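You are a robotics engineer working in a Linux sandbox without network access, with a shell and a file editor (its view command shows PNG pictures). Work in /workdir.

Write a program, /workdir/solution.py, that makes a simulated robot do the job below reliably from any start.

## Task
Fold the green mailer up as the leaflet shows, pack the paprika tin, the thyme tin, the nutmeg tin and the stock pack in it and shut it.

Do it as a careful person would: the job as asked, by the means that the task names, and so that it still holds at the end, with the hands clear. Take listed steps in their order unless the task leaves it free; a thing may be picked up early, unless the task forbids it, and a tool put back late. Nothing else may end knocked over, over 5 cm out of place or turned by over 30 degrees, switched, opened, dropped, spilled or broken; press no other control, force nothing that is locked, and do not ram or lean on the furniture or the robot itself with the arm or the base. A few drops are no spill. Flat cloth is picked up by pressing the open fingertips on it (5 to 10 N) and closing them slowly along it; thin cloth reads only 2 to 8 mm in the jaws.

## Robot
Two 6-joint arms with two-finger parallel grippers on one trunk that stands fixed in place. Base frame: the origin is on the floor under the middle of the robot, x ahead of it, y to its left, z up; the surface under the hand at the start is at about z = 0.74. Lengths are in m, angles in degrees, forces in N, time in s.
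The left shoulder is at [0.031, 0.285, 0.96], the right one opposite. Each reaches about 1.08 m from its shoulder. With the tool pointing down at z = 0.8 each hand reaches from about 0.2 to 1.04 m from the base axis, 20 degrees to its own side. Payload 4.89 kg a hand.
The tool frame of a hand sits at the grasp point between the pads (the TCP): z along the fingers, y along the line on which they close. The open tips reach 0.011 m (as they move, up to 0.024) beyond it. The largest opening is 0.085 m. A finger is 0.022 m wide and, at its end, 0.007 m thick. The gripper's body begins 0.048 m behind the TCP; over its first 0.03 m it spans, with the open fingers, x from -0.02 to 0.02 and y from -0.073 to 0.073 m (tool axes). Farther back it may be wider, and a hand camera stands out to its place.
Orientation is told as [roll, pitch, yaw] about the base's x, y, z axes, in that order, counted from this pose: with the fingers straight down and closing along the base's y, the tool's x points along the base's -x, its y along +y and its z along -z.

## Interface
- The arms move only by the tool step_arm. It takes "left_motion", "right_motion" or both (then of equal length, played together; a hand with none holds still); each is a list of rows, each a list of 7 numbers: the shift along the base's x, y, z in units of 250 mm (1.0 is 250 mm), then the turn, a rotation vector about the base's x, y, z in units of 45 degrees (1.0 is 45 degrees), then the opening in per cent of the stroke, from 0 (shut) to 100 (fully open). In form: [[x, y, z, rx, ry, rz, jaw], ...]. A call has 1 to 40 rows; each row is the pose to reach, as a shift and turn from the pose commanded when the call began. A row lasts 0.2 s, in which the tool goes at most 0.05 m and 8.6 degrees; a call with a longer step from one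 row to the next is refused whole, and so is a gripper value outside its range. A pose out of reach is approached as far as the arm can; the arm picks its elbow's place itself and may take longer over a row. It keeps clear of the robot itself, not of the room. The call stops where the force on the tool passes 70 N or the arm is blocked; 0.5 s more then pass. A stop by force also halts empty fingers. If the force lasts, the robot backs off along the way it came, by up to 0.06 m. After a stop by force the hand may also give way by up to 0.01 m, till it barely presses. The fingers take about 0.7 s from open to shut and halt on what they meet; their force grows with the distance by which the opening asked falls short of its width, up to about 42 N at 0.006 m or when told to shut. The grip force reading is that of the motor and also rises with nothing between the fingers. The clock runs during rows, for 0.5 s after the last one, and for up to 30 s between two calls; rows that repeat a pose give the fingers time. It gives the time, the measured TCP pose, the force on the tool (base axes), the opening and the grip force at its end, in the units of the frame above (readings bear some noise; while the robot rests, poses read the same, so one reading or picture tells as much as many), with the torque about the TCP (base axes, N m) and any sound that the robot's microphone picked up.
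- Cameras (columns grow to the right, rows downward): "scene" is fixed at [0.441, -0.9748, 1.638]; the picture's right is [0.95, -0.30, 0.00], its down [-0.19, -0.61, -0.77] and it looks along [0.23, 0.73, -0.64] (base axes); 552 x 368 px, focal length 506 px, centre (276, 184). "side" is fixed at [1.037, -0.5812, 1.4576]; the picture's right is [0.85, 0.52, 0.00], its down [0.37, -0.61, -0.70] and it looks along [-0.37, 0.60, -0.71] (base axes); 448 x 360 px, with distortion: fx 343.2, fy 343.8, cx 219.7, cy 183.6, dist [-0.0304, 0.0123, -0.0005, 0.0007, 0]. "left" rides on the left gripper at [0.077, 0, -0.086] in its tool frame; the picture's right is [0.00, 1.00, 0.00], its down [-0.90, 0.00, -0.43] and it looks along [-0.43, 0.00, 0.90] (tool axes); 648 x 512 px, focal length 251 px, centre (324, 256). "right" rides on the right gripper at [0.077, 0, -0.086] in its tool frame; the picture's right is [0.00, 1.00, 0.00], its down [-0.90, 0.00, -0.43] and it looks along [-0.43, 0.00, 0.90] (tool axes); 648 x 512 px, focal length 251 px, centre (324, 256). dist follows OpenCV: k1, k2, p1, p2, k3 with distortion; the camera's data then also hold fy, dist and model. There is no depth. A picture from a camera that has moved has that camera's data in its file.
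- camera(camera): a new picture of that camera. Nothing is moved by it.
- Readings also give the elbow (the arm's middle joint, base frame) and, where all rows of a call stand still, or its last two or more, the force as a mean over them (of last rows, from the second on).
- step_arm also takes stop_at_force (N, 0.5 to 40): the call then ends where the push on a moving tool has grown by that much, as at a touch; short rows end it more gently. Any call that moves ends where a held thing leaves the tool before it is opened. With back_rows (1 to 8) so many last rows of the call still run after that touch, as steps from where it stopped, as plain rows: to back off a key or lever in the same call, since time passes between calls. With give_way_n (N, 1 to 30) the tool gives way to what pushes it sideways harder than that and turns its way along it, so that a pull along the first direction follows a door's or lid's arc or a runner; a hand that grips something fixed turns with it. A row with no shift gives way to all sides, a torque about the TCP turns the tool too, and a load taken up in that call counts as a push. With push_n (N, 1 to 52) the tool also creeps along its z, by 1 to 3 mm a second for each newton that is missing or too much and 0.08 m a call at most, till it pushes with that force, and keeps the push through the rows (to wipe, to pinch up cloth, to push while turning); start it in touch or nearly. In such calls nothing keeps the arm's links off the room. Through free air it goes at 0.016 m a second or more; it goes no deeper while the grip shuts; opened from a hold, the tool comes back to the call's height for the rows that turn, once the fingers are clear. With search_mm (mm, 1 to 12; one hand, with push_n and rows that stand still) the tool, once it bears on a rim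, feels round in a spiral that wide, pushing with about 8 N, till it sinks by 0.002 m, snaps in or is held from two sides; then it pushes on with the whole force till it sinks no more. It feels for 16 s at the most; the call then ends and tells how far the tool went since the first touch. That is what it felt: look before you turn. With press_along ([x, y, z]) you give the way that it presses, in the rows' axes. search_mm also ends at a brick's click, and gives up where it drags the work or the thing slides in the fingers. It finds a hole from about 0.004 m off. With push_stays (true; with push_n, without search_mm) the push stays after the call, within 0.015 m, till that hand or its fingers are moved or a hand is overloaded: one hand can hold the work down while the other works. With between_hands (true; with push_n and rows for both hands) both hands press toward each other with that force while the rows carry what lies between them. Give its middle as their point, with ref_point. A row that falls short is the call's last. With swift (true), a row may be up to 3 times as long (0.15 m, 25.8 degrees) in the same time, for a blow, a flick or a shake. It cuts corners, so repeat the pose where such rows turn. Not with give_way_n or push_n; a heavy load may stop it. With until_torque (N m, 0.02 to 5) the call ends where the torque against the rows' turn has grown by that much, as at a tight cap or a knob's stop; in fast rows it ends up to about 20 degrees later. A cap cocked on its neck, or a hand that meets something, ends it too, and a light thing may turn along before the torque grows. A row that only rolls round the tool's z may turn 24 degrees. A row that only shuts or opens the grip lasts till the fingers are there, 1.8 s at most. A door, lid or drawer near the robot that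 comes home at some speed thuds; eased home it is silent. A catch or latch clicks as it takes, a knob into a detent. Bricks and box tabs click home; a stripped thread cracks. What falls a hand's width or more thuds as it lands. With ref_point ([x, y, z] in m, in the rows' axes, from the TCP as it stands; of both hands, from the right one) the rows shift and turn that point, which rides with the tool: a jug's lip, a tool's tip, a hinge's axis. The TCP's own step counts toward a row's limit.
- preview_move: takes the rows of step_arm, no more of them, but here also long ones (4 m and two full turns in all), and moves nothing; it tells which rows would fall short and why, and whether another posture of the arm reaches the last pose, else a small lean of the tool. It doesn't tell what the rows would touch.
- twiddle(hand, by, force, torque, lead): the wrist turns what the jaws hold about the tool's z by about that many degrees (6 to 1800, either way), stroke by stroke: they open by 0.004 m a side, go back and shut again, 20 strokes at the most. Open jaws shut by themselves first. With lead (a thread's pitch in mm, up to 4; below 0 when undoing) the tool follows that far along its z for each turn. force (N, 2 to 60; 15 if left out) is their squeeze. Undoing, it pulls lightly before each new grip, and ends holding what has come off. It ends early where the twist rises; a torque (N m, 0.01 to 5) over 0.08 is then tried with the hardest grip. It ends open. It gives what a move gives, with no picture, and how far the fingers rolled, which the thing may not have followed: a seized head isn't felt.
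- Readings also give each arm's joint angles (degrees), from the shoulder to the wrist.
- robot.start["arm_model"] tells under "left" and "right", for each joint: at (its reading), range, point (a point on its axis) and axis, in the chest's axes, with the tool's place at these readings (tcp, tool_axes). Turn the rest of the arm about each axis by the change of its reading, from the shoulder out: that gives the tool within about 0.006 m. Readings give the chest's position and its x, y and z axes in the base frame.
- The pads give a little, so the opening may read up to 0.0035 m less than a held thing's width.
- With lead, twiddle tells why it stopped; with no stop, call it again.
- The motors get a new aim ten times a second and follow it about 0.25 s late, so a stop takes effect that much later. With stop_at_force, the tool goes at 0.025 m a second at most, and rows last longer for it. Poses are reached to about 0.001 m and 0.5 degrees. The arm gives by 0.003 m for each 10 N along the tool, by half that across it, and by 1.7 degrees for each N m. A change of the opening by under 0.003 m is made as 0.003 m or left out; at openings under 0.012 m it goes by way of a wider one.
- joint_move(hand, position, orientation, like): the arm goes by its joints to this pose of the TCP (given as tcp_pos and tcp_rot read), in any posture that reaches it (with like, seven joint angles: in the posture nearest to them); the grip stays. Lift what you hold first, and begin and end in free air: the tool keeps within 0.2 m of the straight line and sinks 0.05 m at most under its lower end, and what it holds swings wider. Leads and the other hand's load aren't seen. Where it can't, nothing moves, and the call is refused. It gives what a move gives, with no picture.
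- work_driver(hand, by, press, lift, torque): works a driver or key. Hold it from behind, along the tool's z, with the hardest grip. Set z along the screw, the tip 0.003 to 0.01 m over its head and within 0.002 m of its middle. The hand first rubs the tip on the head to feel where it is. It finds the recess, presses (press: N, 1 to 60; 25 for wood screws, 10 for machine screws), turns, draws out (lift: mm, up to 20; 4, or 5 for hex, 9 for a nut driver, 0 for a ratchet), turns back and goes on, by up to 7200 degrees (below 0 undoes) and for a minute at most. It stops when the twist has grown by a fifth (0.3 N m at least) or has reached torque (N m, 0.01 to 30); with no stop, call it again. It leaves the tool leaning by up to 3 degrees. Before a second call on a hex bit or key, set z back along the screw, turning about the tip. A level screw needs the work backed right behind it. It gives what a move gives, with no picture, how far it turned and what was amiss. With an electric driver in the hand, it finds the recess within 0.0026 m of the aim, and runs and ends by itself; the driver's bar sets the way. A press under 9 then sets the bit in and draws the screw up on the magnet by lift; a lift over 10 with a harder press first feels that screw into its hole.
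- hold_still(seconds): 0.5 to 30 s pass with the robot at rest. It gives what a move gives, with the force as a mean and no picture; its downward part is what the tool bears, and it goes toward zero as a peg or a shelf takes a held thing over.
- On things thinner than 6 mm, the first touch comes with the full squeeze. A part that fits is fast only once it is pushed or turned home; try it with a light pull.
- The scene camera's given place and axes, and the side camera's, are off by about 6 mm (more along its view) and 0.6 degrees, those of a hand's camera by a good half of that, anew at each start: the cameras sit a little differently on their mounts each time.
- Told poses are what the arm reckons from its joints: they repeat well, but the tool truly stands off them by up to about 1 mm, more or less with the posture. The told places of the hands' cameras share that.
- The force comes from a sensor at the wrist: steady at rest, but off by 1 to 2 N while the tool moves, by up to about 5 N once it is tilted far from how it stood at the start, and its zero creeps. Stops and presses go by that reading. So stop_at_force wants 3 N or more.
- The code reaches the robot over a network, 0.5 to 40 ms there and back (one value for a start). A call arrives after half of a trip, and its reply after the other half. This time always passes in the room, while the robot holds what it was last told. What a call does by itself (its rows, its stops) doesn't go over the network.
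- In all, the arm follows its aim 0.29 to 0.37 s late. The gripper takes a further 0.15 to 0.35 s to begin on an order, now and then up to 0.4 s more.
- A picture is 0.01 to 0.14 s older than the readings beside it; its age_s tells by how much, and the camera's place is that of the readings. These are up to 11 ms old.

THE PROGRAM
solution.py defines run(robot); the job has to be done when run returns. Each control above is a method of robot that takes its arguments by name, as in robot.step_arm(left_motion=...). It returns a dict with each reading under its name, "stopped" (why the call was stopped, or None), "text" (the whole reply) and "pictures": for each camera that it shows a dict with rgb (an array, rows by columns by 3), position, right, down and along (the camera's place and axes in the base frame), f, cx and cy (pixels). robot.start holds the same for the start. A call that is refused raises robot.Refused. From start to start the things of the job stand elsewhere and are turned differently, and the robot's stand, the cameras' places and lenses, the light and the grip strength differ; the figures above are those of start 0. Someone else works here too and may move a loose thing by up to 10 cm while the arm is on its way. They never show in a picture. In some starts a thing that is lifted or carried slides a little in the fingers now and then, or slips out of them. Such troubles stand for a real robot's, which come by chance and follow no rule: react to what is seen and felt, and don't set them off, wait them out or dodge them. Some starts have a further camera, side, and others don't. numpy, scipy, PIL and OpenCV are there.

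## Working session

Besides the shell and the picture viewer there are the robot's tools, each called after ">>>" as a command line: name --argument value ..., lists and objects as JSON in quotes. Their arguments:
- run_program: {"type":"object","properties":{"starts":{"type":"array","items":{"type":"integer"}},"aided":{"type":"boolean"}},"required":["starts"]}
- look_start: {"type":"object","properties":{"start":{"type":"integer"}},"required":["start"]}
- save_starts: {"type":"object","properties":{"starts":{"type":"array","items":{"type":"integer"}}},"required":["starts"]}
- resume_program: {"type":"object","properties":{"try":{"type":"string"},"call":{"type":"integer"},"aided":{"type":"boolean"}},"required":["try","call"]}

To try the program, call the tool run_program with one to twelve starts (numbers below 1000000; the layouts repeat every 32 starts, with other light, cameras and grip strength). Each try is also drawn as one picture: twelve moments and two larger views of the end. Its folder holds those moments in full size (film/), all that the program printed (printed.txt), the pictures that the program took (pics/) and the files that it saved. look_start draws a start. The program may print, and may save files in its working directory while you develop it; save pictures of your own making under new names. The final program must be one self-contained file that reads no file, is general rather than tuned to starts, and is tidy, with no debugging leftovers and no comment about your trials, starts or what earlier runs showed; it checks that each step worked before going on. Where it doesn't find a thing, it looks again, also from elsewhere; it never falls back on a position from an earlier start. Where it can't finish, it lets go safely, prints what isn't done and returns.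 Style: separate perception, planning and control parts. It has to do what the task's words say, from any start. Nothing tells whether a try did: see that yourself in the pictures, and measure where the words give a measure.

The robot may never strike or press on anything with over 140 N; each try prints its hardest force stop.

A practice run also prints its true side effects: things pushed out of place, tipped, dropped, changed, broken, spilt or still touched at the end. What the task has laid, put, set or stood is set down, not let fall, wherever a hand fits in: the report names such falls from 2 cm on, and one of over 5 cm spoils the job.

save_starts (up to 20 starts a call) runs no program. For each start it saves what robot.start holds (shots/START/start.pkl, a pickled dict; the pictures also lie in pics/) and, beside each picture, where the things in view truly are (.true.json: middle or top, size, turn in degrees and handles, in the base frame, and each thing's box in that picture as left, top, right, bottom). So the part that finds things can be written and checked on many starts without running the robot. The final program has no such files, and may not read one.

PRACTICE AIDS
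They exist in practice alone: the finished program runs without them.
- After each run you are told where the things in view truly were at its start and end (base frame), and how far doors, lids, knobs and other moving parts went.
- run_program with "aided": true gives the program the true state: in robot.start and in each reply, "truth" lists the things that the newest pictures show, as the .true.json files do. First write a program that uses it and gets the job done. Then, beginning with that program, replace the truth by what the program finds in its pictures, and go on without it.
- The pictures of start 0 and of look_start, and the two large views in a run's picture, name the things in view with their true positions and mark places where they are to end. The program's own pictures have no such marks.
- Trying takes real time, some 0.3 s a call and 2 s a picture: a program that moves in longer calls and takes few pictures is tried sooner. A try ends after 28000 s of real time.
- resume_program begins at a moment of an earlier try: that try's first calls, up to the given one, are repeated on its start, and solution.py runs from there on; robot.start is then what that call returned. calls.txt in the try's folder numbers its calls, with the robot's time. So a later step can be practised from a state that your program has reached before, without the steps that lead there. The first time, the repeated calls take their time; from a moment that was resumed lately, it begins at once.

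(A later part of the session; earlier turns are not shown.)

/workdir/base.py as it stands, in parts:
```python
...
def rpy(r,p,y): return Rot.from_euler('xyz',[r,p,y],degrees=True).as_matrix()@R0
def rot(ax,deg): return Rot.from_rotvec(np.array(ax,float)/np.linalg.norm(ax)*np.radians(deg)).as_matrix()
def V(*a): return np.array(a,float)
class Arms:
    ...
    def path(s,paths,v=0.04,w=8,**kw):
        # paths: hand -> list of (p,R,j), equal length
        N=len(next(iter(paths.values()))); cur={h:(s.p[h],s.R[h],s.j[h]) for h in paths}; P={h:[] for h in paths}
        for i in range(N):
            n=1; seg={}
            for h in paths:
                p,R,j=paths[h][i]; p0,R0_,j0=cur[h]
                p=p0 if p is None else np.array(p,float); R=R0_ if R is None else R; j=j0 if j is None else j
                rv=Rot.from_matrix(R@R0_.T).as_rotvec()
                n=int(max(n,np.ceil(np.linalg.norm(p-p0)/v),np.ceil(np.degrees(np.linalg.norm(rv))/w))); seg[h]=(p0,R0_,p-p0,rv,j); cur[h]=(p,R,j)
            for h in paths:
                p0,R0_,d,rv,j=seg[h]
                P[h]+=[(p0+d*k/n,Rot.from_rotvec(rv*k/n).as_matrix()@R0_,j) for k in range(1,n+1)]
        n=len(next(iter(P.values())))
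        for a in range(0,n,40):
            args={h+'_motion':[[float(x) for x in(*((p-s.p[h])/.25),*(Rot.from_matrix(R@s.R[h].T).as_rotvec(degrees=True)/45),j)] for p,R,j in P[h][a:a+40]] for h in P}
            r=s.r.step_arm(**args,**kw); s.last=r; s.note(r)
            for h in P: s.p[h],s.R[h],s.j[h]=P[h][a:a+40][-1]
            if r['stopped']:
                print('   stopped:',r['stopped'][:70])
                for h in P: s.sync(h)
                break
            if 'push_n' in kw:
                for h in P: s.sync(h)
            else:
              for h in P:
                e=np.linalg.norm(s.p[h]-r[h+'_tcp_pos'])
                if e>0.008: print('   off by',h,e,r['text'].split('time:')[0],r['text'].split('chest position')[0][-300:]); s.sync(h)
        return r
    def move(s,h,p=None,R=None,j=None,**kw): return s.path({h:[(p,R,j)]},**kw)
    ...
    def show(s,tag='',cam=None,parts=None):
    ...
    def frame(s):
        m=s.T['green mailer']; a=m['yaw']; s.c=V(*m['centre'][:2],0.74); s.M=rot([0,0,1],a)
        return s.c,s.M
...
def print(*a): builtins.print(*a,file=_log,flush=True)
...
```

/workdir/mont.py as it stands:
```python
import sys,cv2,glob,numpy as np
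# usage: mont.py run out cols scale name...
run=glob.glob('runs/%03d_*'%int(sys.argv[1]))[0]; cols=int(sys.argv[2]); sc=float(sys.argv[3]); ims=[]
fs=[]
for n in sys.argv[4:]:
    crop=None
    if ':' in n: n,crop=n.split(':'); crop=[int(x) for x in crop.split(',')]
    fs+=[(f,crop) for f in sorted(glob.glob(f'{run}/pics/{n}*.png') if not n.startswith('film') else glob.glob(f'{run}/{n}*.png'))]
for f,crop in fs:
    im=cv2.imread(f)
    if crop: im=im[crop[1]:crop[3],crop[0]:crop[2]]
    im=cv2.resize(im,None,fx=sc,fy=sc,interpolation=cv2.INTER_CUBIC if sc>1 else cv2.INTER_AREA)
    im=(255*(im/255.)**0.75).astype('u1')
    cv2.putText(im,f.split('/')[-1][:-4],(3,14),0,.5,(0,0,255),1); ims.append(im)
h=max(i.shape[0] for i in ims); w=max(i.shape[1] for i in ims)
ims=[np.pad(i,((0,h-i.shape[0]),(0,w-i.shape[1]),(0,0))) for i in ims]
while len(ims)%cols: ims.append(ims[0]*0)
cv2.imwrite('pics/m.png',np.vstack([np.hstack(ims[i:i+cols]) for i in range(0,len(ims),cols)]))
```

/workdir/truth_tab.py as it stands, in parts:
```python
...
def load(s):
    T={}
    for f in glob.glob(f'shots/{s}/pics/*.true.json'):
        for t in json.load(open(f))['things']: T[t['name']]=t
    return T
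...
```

```bash
cd /workdir
python3 - <<'E'
s=open('/workdir/base.py').read()
s=s.replace("r['text'].split('time:')[0],r['text'].split('chest position')[0][-300:])","[k for k in r if 'reach' in k or 'short' in k])")
open('/workdir/base.py','w').write(s)
E
cat base.py > solution.py; cat >> solution.py <<'E'
def run(robot):
    A=Arms(robot)
    c,M=A.frame(); W=lambda x,y,z:c+M@V(x,y,z)/1000
    R=rpy(0,0,0)
    for j,zt,N,d in ((0,27,6,V(-.04,0,0)),(100,14,6,V(-.04,0,0)),(100,14,15,V(-.04,0,0))):
        c,M=A.c,A.M; c,M=A.frame()
        A.move('left',W(0,30,80),R,j); A.move('left',W(0,30,zt+5)); A.move('left',W(0,30,zt-5),stop_at_force=3,v=.001)
        A.move('left',push_n=N); A.show('pressed j%d N%d'%(j,N),'left')
        A.move('left',A.p['left']+d,push_n=N,v=.004); A.show('dragged')
        A.move('left',A.p['left']+V(0,0,.05))
    # two hands
    for N in (6,12):
        c,M=A.frame(); sg=1 if (M@V(1,0,0))[1]>0 else -1
        A.path({'left':[(W(sg*135,0,80),R,0)],'right':[(W(-sg*135,0,80),R,0)]}); A.path({'left':[(W(sg*135,0,31),R,0)],'right':[(W(-sg*135,0,31),R,0)]})
        for h in H: A.move(h,A.p[h]-V(0,0,.01),stop_at_force=3,v=.001)
        A.path({h:[(None,None,None)]*4 for h in H},push_n=N); A.show('pressed')
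        sn=1 if N==6 else -1
        P={h:[(c+rot([0,0,1],sn*a)@(A.p[h]-c),rot([0,0,1],sn*a)@R,0) for a in np.linspace(2,30,15)] for h in H}
        A.path(P,push_n=N); A.show('turned')
        A.path({h:[(A.p[h]+V(0,0,.06),None,None)] for h in H})
E
```

```text
(no output)
```

>>> run_program --starts '[15]' --aided true

```text
start 15: the program ran to its end; ended at 57 s after 35 calls; force stops 0; side effects: none; picture: runs/017_start15/film.png
truly, at the start (base frame, m): green mailer middle [0.884, -0.062, 0.741], turned 88.0 degrees; paprika tin middle [0.651, 0.161, 0.75], turned 42.0 degrees; green mailer inside top [0.88, -0.062, 0.743], turned 88.0 degrees; thyme tin middle [0.824, 0.307, 0.75], turned -87.0 degrees; nutmeg tin middle [0.661, -0.302, 0.75], turned -165.0 degrees; stock pack middle [0.839, -0.365, 0.749], turned 4.0 degrees; green mailer right lid wing middle [0.712, 0.056, 0.741], turned to 0.0 degrees (shut 90.0, open 0.0); green mailer left lid wing middle [0.705, -0.171, 0.741], turned to 0.0 degrees (shut 90.0, open 0.0); green mailer left back ear middle [0.794, -0.186, 0.741], turned to 0.0 degrees (shut 90.0, open 0.0); green mailer left inner wall middle [0.879, -0.259, 0.741], turned to 0.0 degrees (shut 90.0, open 0.0); green mailer tuck flap middle [0.627, -0.055, 0.741], turned to -0.0 degrees (shut 90.0, open 0.0); green mailer left wall top middle [0.879, -0.227, 0.741], turned to 0.0 degrees (shut 90.0, open 0.0); green mailer right back ear middle [0.801, 0.066, 0.741], turned to 0.0 degrees (shut 90.0, open 0.0); green mailer left outer wall middle [0.88, -0.195, 0.741], turned to -0.0 degrees (shut 90.0, open 0.0); green mailer lid middle [0.71, -0.057, 0.741], turned to -0.0 degrees (shut 90.0, open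 0.0)
truly, at the end (base frame, m): green mailer middle [0.78, -0.064, 0.742], turned 88.0 degrees; paprika tin middle [0.651, 0.161, 0.75], turned 42.0 degrees; green mailer inside top [0.776, -0.064, 0.743], turned 88.0 degrees; thyme tin middle [0.824, 0.307, 0.75], turned -87.0 degrees; nutmeg tin middle [0.661, -0.302, 0.75], turned -165.0 degrees; stock pack middle [0.839, -0.365, 0.749], turned 4.0 degrees; green mailer left outer wall middle [0.776, -0.197, 0.742], turned to -0.0 degrees (shut 90.0, open 0.0); green mailer right outer wall middle [0.784, 0.068, 0.742], turned to -0.0 degrees (shut 90.0, open 0.0); green mailer left wall top middle [0.775, -0.229, 0.742], turned to 0.1 degrees (shut 90.0, open 0.0); green mailer right wall top middle [0.785, 0.1, 0.742], turned to 0.1 degrees (shut 90.0, open 0.0); green mailer left inner wall middle [0.773, -0.261, 0.742], turned to -0.0 degrees (shut 90.0, open 0.0); green mailer right inner wall middle [0.786, 0.132, 0.742], turned to -0.0 degrees (shut 90.0, open 0.0); green mailer left back ear middle [0.689, -0.188, 0.742], turned to 0.0 degrees (shut 90.0, open 0.0); green mailer right front ear middle [0.871, 0.059, 0.742], turned to 0.0 degrees (shut 90.0, open 0.0); green mailer right back ear middle [0.697, 0.064, 0.742], turned to 0.0 degrees (shut 90.0, open 0.0); green mailer left front ear middle [0.862, -0.193, 0.742], turned to 0.0 degrees (shut 90.0, open 0.0)
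truly, parts that move: green mailer right lid wing turns from 90 (shut) to 0 (open) degrees: 0 at the start, 0 to 0 on the way, 0 at the end; green mailer left lid wing turns from 90 (shut) to 0 (open) degrees: 0 at the start, 0 to 0 on the way, 0 at the end; green mailer left back ear turns from 90 (shut) to 0 (open) degrees: 0 at the start, 0 to 0 on the way, 0 at the end; green mailer left inner wall turns from 90 (shut) to 0 (open) degrees: 0 at the start, 0 to 0 on the way, -0 at the end; green mailer tuck flap turns from 90 (shut) to 0 (open) degrees: -0 at the start, -0 to -0 on the way, -0 at the end; green mailer left wall top turns from 90 (shut) to 0 (open) degrees: 0 at the start, 0 to 0.1 on the way, 0.1 at the end; green mailer right back ear turns from 90 (shut) to 0 (open) degrees: 0 at the start, 0 to 0 on the way, 0 at the end; green mailer left outer wall turns from 90 (shut) to 0 (open) degrees: -0 at the start, -0 to 0.1 on the way, -0 at the end
```

```bash
cd /workdir; cat $(ls -d runs/* | tail -1)/log.txt | grep -v 'the force on the tool ch'
```

```text
   off by left 0.008307038751714416 ['left hand out of reach, approached as far as the arm can']
pressed j0 N6 t8 l[0.8,31.7,26.9] F[-0.0,0.2,3.6] w0 r[-350.1,210.2,324.4] F[0.1,-0.3,-0.1] w85  M [0.0,0.0,1.0] 88.0 0 
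dragged t11 l[-1.0,70.6,26.7] F[0.3,-2.2,7.0] w0 r[-350.1,210.2,324.4] F[0.2,-0.2,-0.1] w85  M [-3.0,28.9,1.0] 88.0 0 
pressed j100 N6 t17 l[-0.1,31.4,13.8] F[0.7,1.1,3.5] w85 r[-348.1,180.3,324.4] F[0.2,0.0,0.0] w85  M [-1.0,-0.0,1.0] 88.0 0 
dragged t20 l[-1.1,69.2,13.6] F[-0.2,-2.4,7.1] w86 r[-348.1,180.4,324.4] F[0.1,-0.1,0.1] w85  M [-1.3,36.0,1.0] 88.0 0 
pressed j100 N15 t26 l[-0.8,31.9,13.6] F[0.6,2.2,7.9] w86 r[-346.9,144.5,324.5] F[0.2,0.2,-0.6] w85  M [0.0,0.0,1.0] 88.0 0 
dragged t28 l[-1.9,69.3,12.2] F[0.3,-4.9,12.2] w88 r[-346.9,144.5,324.5] F[-0.2,0.2,-0.1] w85  M [-1.3,38.0,1.0] 88.0 0 
   stopped: stopped in row 2 (left hand): the held thing left the tool; the comman
pressed t40 l[135.0,-0.2,26.6] F[0.5,1.2,7.4] w0 r[-135.1,-0.1,26.9] F[-0.5,1.0,5.6] w0  M [0.0,0.0,1.0] 88.0 0 
turned t44 l[117.6,66.5,26.7] F[0.9,-3.1,7.3] w0 r[-117.1,-66.6,26.7] F[-1.2,2.5,7.2] w0  M [-1.0,-0.0,1.0] 114.0 0 
pressed t52 l[135.2,1.1,26.8] F[2.0,2.7,11.7] w0 r[-135.0,-0.9,26.6] F[0.9,3.4,13.1] w0  M [0.0,0.0,1.0] 114.0 0 
turned t56 l[117.1,-66.6,26.6] F[1.8,4.2,10.8] w0 r[-119.6,64.1,26.8] F[-3.3,-4.9,12.9] w0  M [-1.3,-0.5,1.0] 88.0 0 
   off by right 0.008738993077008393 []
```

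```bash
cd /workdir
cat > model.py <<'E'
"""Offline geometry (mm): gripper, arm, mailer."""
import numpy as np, cv2, pickle
from scipy.spatial.transform import Rotation as Rot
from scipy.spatial import ConvexHull
from scipy.optimize import least_squares
def V(*a): return np.array(a,float)
def rot(ax,deg): return Rot.from_rotvec(np.array(ax,float)/np.linalg.norm(ax)*np.radians(deg)).as_matrix()
def prism(yz,hx): return np.array([[s*hx,y,z] for y,z in yz for s in(-1,1)],float)
def link(a,b,r,hx):
    t=np.radians(np.arange(0,360,45)); c=np.stack([np.cos(t),np.sin(t)],1)*r
    return prism(np.vstack([c+a,c+b]),hx)
def cyl(a,b,r,n=12):
    a=V(*a);b=V(*b);d=(b-a)/np.linalg.norm(b-a);u=np.cross(d,[.3,.5,.81]);u/=np.linalg.norm(u);v=np.cross(d,u);t=np.arange(n)*2*np.pi/n
    c=r*(np.outer(np.cos(t),u)+np.outer(np.sin(t),v)); return np.vstack([c+a,c+b])
def box(c,h,R=np.eye(3)): return np.array([[x,y,z] for x in(-1,1) for y in(-1,1) for z in(-1,1)])*h@R.T+c
def tipz(w): return -77.5+np.sqrt(57.5**2-(w/2-5.7)**2)+44.3
def gripper(w):
    """convex parts in the tool frame, opening w mm"""
    P={}; t=tipz(w); g=w/2
    sp=V(13.2,-77.5); fp=V(g+7.5,t-44.3); q=np.radians(40.06)-np.arctan2(*(fp-sp))
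    cp=fp+V(18,-6.5); dp=V(30.6,-83.5); de=dp+V(31.5*np.cos(q)+4.1*np.sin(q),31.5*np.sin(q)-4.1*np.cos(q))
    for s,n in((1,'+'),(-1,'-')):
        m=V(1,s,1)
        P['pad'+n]=prism([(g,t),(g+2,t),(g+5.5,t-1.6),(g+7.3,t-5),(g+7.3,t-37.5),(g,t-37.5)],11)*m
        P['back'+n]=prism([(g+5,t-5),(g+10,t-7),(g+13.5,t-12),(g+13.5,t-44),(g+2,t-44)],9)*m
        P['foll'+n]=link(fp,cp,6,9)*m
        P['spring'+n]=link(sp,fp,6,19.5)*m
        P['coup'+n]=link(cp,de,6,13.5)*m
        P['drv'+n]=link(dp,de,6,9)*m
    P['palm']=np.vstack([prism([(-12,-65),(12,-65),(-38,-80),(38,-80),(-42,-95),(42,-95)],15),cyl((0,0,-100),(0,0,-101),37.5)])
    P['body']=cyl((0,0,-100),(0,0,-145),38)
    P['flange']=cyl((0,0,-145),(0,0,-290),42)
    Rc=rot([0,1,0],-25.5)
    P['cam']=box(V(77,0,-86)+Rc@V(0,0,-13),V(14,21,13),Rc)
    P['stalk']=cyl((30,0,-125),(80,0,-100),7)
    P['box']=box(V(-50,0,-108),V(11,18,18))
    return P
OUT={ # name: parent, hinge point, axis, outline
'base':(None,None,None,[(-103.3,-59),(103.3,-59),(103.3,59),(-103.3,59)]),
'FW':('base',(0,-59),(-1,0),[(-100,-59),(-100,-117),(100,-117),(100,-59)]),
'BW':('base',(0,59),(1,0),[(-100,59),(-100,117),(100,117),(100,59)]),
'L':('BW',(0,117),(1,0),[(-92,117),(-92,231.5),(92,231.5),(92,117)]),
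'TF':('L',(0,231.5),(1,0),[(-88,231.5),(-88,266),(-83,278),(-70,284),(70,284),(83,278),(88,266),(88,231.5)])}
for s,n in((1,'R'),(-1,'L')):
    f=lambda pts,sy=1:[(s*x,sy*y) for x,y in pts]
    ear=[(100,63),(151,63),(155,67),(155,100),(132,113),(100,115)]
    OUT[n+'FE']=('FW',(s*100,0),(0,-s),f(ear,-1)); OUT[n+'BE']=('BW',(s*100,0),(0,-s),f(ear))
    OUT[n+'OW']=('base',(s*103.3,0),(0,-s),f([(103.3,-60),(161.4,-60),(161.4,60),(103.3,60)]))
    OUT[n+'WT']=(n+'OW',(s*161.4,0),(0,-s),f([(161.4,-56),(168.1,-56),(168.1,56),(161.4,56)]))
    OUT[n+'IW']=(n+'WT',(s*168.1,0),(0,-s),f([(168.1,-56),(225.3,-53.5),(225.3,53.5),(168.1,56)]))
    OUT[n+'LW']=('L',(s*92,0),(0,-s),f([(92,120),(104,123),(114,130),(126,144),(141,168),(141,208),(92,225)]))
def poses(ang):
    T={}
    for n,(par,hp,ax,o) in OUT.items():
        if par is None: T[n]=(np.eye(3),np.zeros(3)); continue
        R=rot([*ax,0],ang.get(n,0)+1e-9); h=V(*hp,1.5); Rp,tp=T[par]; T[n]=(Rp@R,Rp@(h-R@h)+tp)
    return T
def mailer(ang):
    T=poses(ang); return {n:np.array([[x,y,z] for x,y in OUT[n][3] for z in(0,3)])@T[n][0].T+T[n][1] for n in OUT}
def gjk(A,B):
    """distance of two convex point sets (0 if they meet)"""
    v=A.mean(0)-B.mean(0); S=[]
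    from scipy.optimize import nnls
    for it in range(40):
        w=A[np.argmin(A@v)]-B[np.argmax(B@v)]
        if S and v@v-v@w<1e-2*max(1,np.linalg.norm(v)): break
        S.append(w); M=np.array(S).T
        lam,_=nnls(np.vstack([M,np.full(len(S),1e4)]),V(0,0,0,1e4)); lam/=lam.sum(); v=M@lam; S=[s for s,l in zip(S,lam) if l>1e-9]
        if v@v<1e-3: return 0.
    return float(np.linalg.norm(v))
def depth(A,B):
    D=(A[:,None]-B[None]).reshape(-1,3); return float(-ConvexHull(D).equations[:,3].max())
def near(PA,PB,lim):
    out=[]
    for a,A in PA.items():
        for b,B in PB.items():
            if (A.min(0)-B.max(0)>lim).any() or (B.min(0)-A.max(0)>lim).any(): continue
            d=gjk(A,B)
            if d==0: d=-depth(A,B)
            if d<lim: out.append((round(d,1),a,b))
    return sorted(out)
AM=pickle.load(open('/workdir/shots/0/start.pkl','rb'))['arm_model']
def fk(h,q):
    m=AM[h]; R=np.eye(3); t=np.zeros(3); pts=[]
    for i in range(7):
        p=V(*m['point'][i])*1000+V(0,0,960); pts.append(R@p+t)
        if i==2: continue
        Ri=rot(m['axis'][i],q[i]-m['at'][i]+1e-9); t=R@(p-Ri@p)+t; R=R@Ri
    return R@(V(*m['tcp'])*1000+V(0,0,960))+t, R@np.array(m['tool_axes']).T, pts
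def ik(h,p,R,q0=None):
    q0=np.array(AM[h]['at'] if q0 is None else q0,float)
    def f(q):
        a,b,_=fk(h,q); return np.r_[a-p,Rot.from_matrix(b@R.T).as_rotvec()*300,q[2]]
    r=least_squares(f,q0,max_nfev=60); return r.x,np.abs(r.fun).max()
def arm(h,q):
    _,_,p=fk(h,q); u=lambda v:v/np.linalg.norm(v)
    a=u(p[5]-p[4]); b=u(p[6]-p[5])
    return {'fore':cyl(p[3],p[4],45),'w1':cyl(p[4]-a*45,p[5],42),'w2':cyl(p[5]-b*55,p[6],42)}
def place(P,p,R): return {k:v@R.T+p for k,v in P.items()}
def draw(im,P,proj,col):
    for v in P.values():
        q=proj(v); cv2.polylines(im,[cv2.convexHull(np.round(q*16).astype('i4'))],True,col,1,cv2.LINE_AA,4)
E
python3 - <<'E'
from model import *
import json
ims=[]
for n,yaw,w in(('097',0,0),('099',-90,0),('102',-90,85)):
    f=f'/workdir/runs/015_start26/pics/{n}_right'; J=json.load(open(f+'.json')); im=cv2.imread(f+'.png'); k=4
    im=(255*(cv2.resize(im,None,fx=k,fy=k,interpolation=cv2.INTER_CUBIC)/255.)**.55).astype('u1')
    def proj(v):
        d=v/1000-J['position']; z=d@J['along']; return (np.stack([J['cx']+J['f']*(d@J['right'])/z,J['cy']+J['f']*(d@J['down'])/z],1))*k
    R=rot([0,0,1],yaw+1e-9)@np.diag([-1.,1,-1]); p=V(620.4,120,999.6)
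    draw(im,place(gripper(w),p,R),proj,(0,0,255))
    q,e=ik('left',p,R); print(q,e); draw(im,arm('left',q),proj,(0,160,0))
    ims.append(im[30*k:330*k,280*k:(500 if yaw==0 else 445)*k])
cv2.imwrite('/workdir/pics/m.png',cv2.resize(np.hstack(ims),None,fx=.8,fy=.8,interpolation=cv2.INTER_AREA)); print(tipz(0),tipz(85))
E
```

```text
[1.59952717e+01 2.02683166e+01 9.18285977e-22 8.70964771e+01
 1.07371173e+02 8.99987812e+01 1.59924597e+01] 1.3415046851150692e-11
[ 1.59967161e+01  2.02617132e+01 -8.85533387e-22  8.71056784e+01
  1.07373772e+02  8.99987779e+01 -7.40060959e+01] 1.3301360013429075e-11
[ 1.59967161e+01  2.02617132e+01 -8.85533387e-22  8.71056784e+01
  1.07373772e+02  8.99987779e+01 -7.40060959e+01] 1.3301360013429075e-11
24.0167807552994 10.981557238286655
```

View /workdir/pics/m.png

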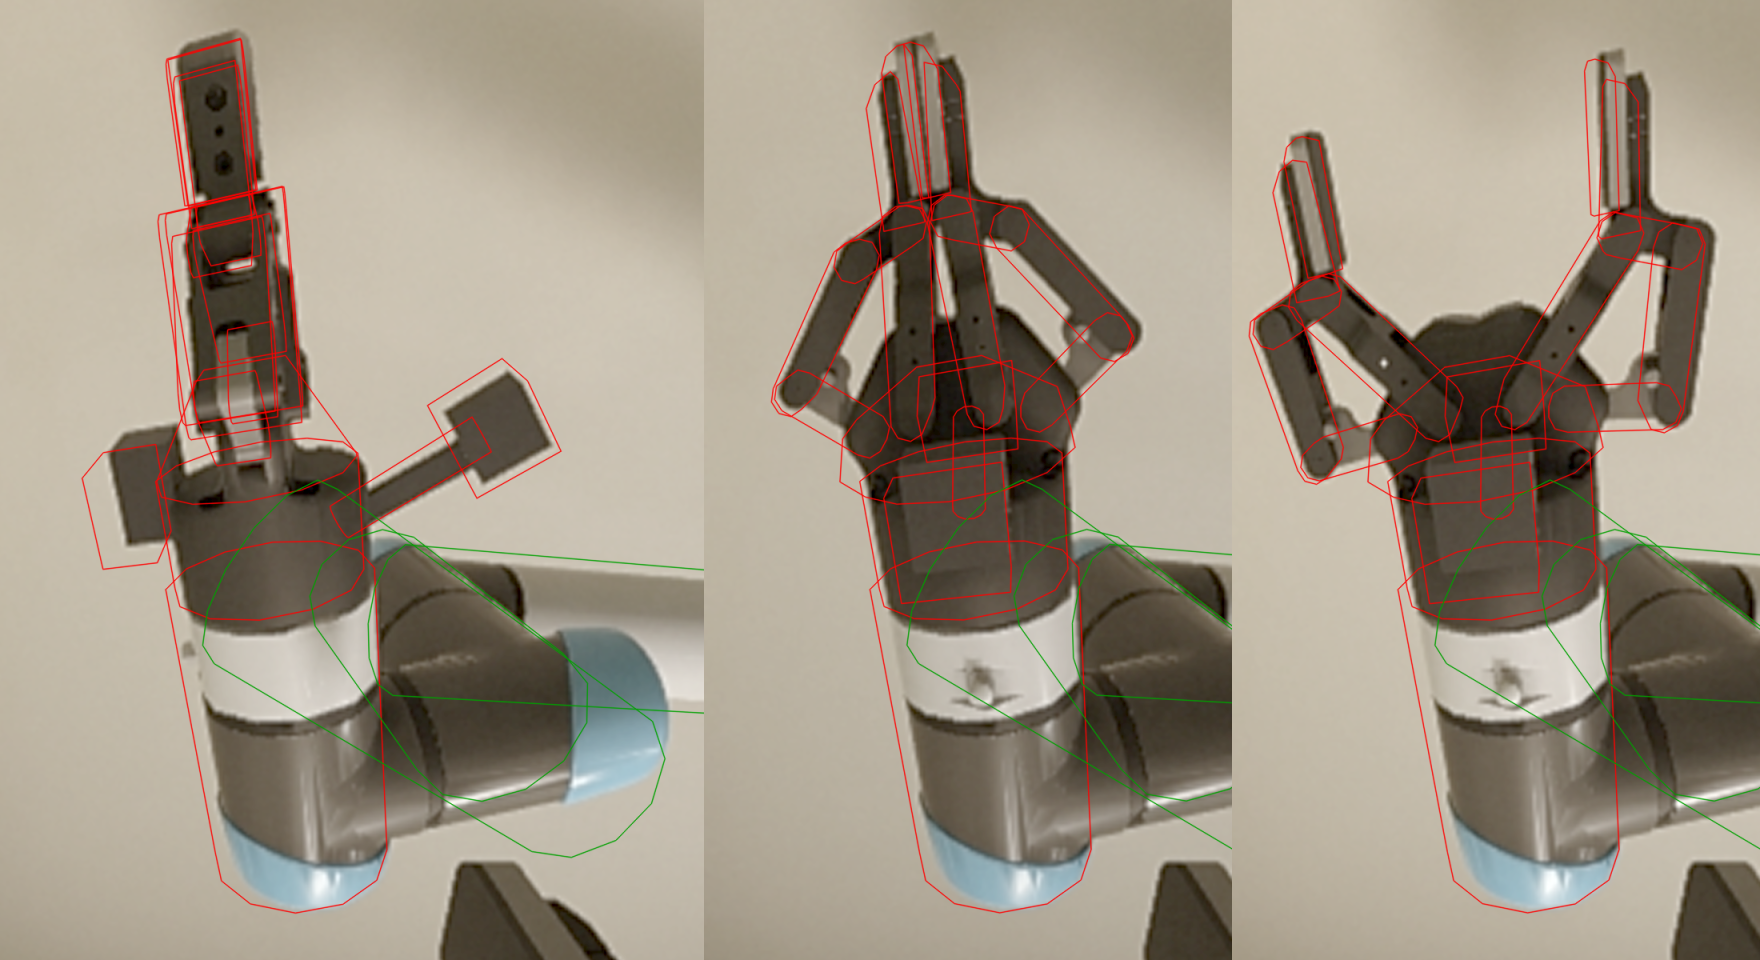

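```bash
cd /workdir && ls && cat base.py && cat mont.py
```

```text
base.py
geo.py
model.py
mont.py
pics
runs
shots
solution.py
start0
truth_tab.py
import numpy as np, cv2, time, pickle
from scipy.spatial.transform import Rotation as Rot, Slerp
np.set_printoptions(precision=4,suppress=True,linewidth=160)
R0=np.diag([-1.,1,-1])
H=('left','right')
def rpy(r,p,y): return Rot.from_euler('xyz',[r,p,y],degrees=True).as_matrix()@R0
def rot(ax,deg): return Rot.from_rotvec(np.array(ax,float)/np.linalg.norm(ax)*np.radians(deg)).as_matrix()
def V(*a): return np.array(a,float)
class Arms:
    def __init__(s,robot):
        s.r=robot; s.last=robot.start; s.T={}
        s.p={h:np.array(robot.start[h+'_tcp_pos']) for h in H}
        s.R={h:rpy(*robot.start[h+'_tcp_rot']) for h in H}
        s.j={h:min(100,max(0,robot.start[h+'_width']/0.085*100)) for h in H}
        s.note(robot.start)
    def note(s,r):
        if 'truth' in r:
            t=r['truth']; t=t['things'] if isinstance(t,dict) else t
            s.fresh=[x['name'] for x in t]
            for x in t: s.T[x['name'].replace('green mailer ','')]=x
    def sync(s,h):
        s.p[h]=np.array(s.last[h+'_tcp_pos']); s.R[h]=rpy(*s.last[h+'_tcp_rot'])
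    def path(s,paths,v=0.04,w=8,**kw):
        # paths: hand -> list of (p,R,j), equal length
        N=len(next(iter(paths.values()))); cur={h:(s.p[h],s.R[h],s.j[h]) for h in paths}; P={h:[] for h in paths}
        for i in range(N):
            n=1; seg={}
            for h in paths:
                p,R,j=paths[h][i]; p0,R0_,j0=cur[h]
                p=p0 if p is None else np.array(p,float); R=R0_ if R is None else R; j=j0 if j is None else j
                rv=Rot.from_matrix(R@R0_.T).as_rotvec()
                n=int(max(n,np.ceil(np.linalg.norm(p-p0)/v),np.ceil(np.degrees(np.linalg.norm(rv))/w))); seg[h]=(p0,R0_,p-p0,rv,j); cur[h]=(p,R,j)
            for h in paths:
                p0,R0_,d,rv,j=seg[h]
                P[h]+=[(p0+d*k/n,Rot.from_rotvec(rv*k/n).as_matrix()@R0_,j) for k in range(1,n+1)]
        n=len(next(iter(P.values())))
        for a in range(0,n,40):
            args={h+'_motion':[[float(x) for x in(*((p-s.p[h])/.25),*(Rot.from_matrix(R@s.R[h].T).as_rotvec(degrees=True)/45),j)] for p,R,j in P[h][a:a+40]] for h in P}
            r=s.r.step_arm(**args,**kw); s.last=r; s.note(r)
            for h in P: s.p[h],s.R[h],s.j[h]=P[h][a:a+40][-1]
            if r['stopped']:
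                print('   stopped:',r['stopped'][:70])
                for h in P: s.sync(h)
                break
            if 'push_n' in kw:
                for h in P: s.sync(h)
            else:
              for h in P:
                e=np.linalg.norm(s.p[h]-r[h+'_tcp_pos'])
                if e>0.008: print('   off by',h,e,[k for k in r if 'reach' in k or 'short' in k]); s.sync(h)
        return r
    def move(s,h,p=None,R=None,j=None,**kw): return s.path({h:[(p,R,j)]},**kw)
    def cam(s,c):
        r=s.r.camera(camera=c); s.note(r); return r['pictures'][c]
    def show(s,tag='',cam=None,parts=None):
        if cam:
            for c in cam.split(): s.cam(c)
        r=s.last
        ab=lambda n:''.join(w[0] for w in n.split()).upper()
        loc=lambda p:np.round(s.M.T@(np.array(p)-s.c)*1000,1).tolist()
        m=s.T['green mailer']
        print(tag,'t%.0f'%r['time'],' '.join('%s%s F%s w%.0f'%(h[0],loc(r[h+'_tcp_pos']),np.round(s.M.T@r[h+'_force'],1).tolist(),r[h+'_width']*1000) for h in H).replace(', ',','),[k for k in r if 'sound' in k or 'hear' in k or 'micro' in k] and r['text'][-100:] or '',
          'M',str(loc(m['centre'])).replace(', ',','),m['yaw'],m['tilt'],' '.join('%s=%.1f%s'%(ab(n),t['now'],'' if 'green mailer '+n in s.fresh else '?') for n,t in sorted(s.T.items()) if 'now' in t and abs(t['now'])>.5))
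    def frame(s):
        m=s.T['green mailer']; a=m['yaw']; s.c=V(*m['centre'][:2],0.74); s.M=rot([0,0,1],a)
        return s.c,s.M
import builtins
_log=open('log.txt','w')
def print(*a): builtins.print(*a,file=_log,flush=True)
def tool(zdir,ydir):
    z=V(*zdir); z/=np.linalg.norm(z); y=V(*ydir); y=y-z*(y@z); y/=np.linalg.norm(y)
    return np.stack([np.cross(y,z),y,z],1)
import sys,cv2,glob,numpy as np
# usage: mont.py run out cols scale name...
run=glob.glob('runs/%03d_*'%int(sys.argv[1]))[0]; cols=int(sys.argv[2]); sc=float(sys.argv[3]); ims=[]
fs=[]
for n in sys.argv[4:]:
    crop=None
    if ':' in n: n,crop=n.split(':'); crop=[int(x) for x in crop.split(',')]
    fs+=[(f,crop) for f in sorted(glob.glob(f'{run}/pics/{n}*.png') if not n.startswith('film') else glob.glob(f'{run}/{n}*.png'))]
for f,crop in fs:
    im=cv2.imread(f)
    if crop: im=im[crop[1]:crop[3],crop[0]:crop[2]]
    im=cv2.resize(im,None,fx=sc,fy=sc,interpolation=cv2.INTER_CUBIC if sc>1 else cv2.INTER_AREA)
    im=(255*(im/255.)**0.75).astype('u1')
    cv2.putText(im,f.split('/')[-1][:-4],(3,14),0,.5,(0,0,255),1); ims.append(im)
h=max(i.shape[0] for i in ims); w=max(i.shape[1] for i in ims)
ims=[np.pad(i,((0,h-i.shape[0]),(0,w-i.shape[1]),(0,0))) for i in ims]
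while len(ims)%cols: ims.append(ims[0]*0)
cv2.imwrite('pics/m.png',np.vstack([np.hstack(ims[i:i+cols]) for i in range(0,len(ims),cols)]))
```

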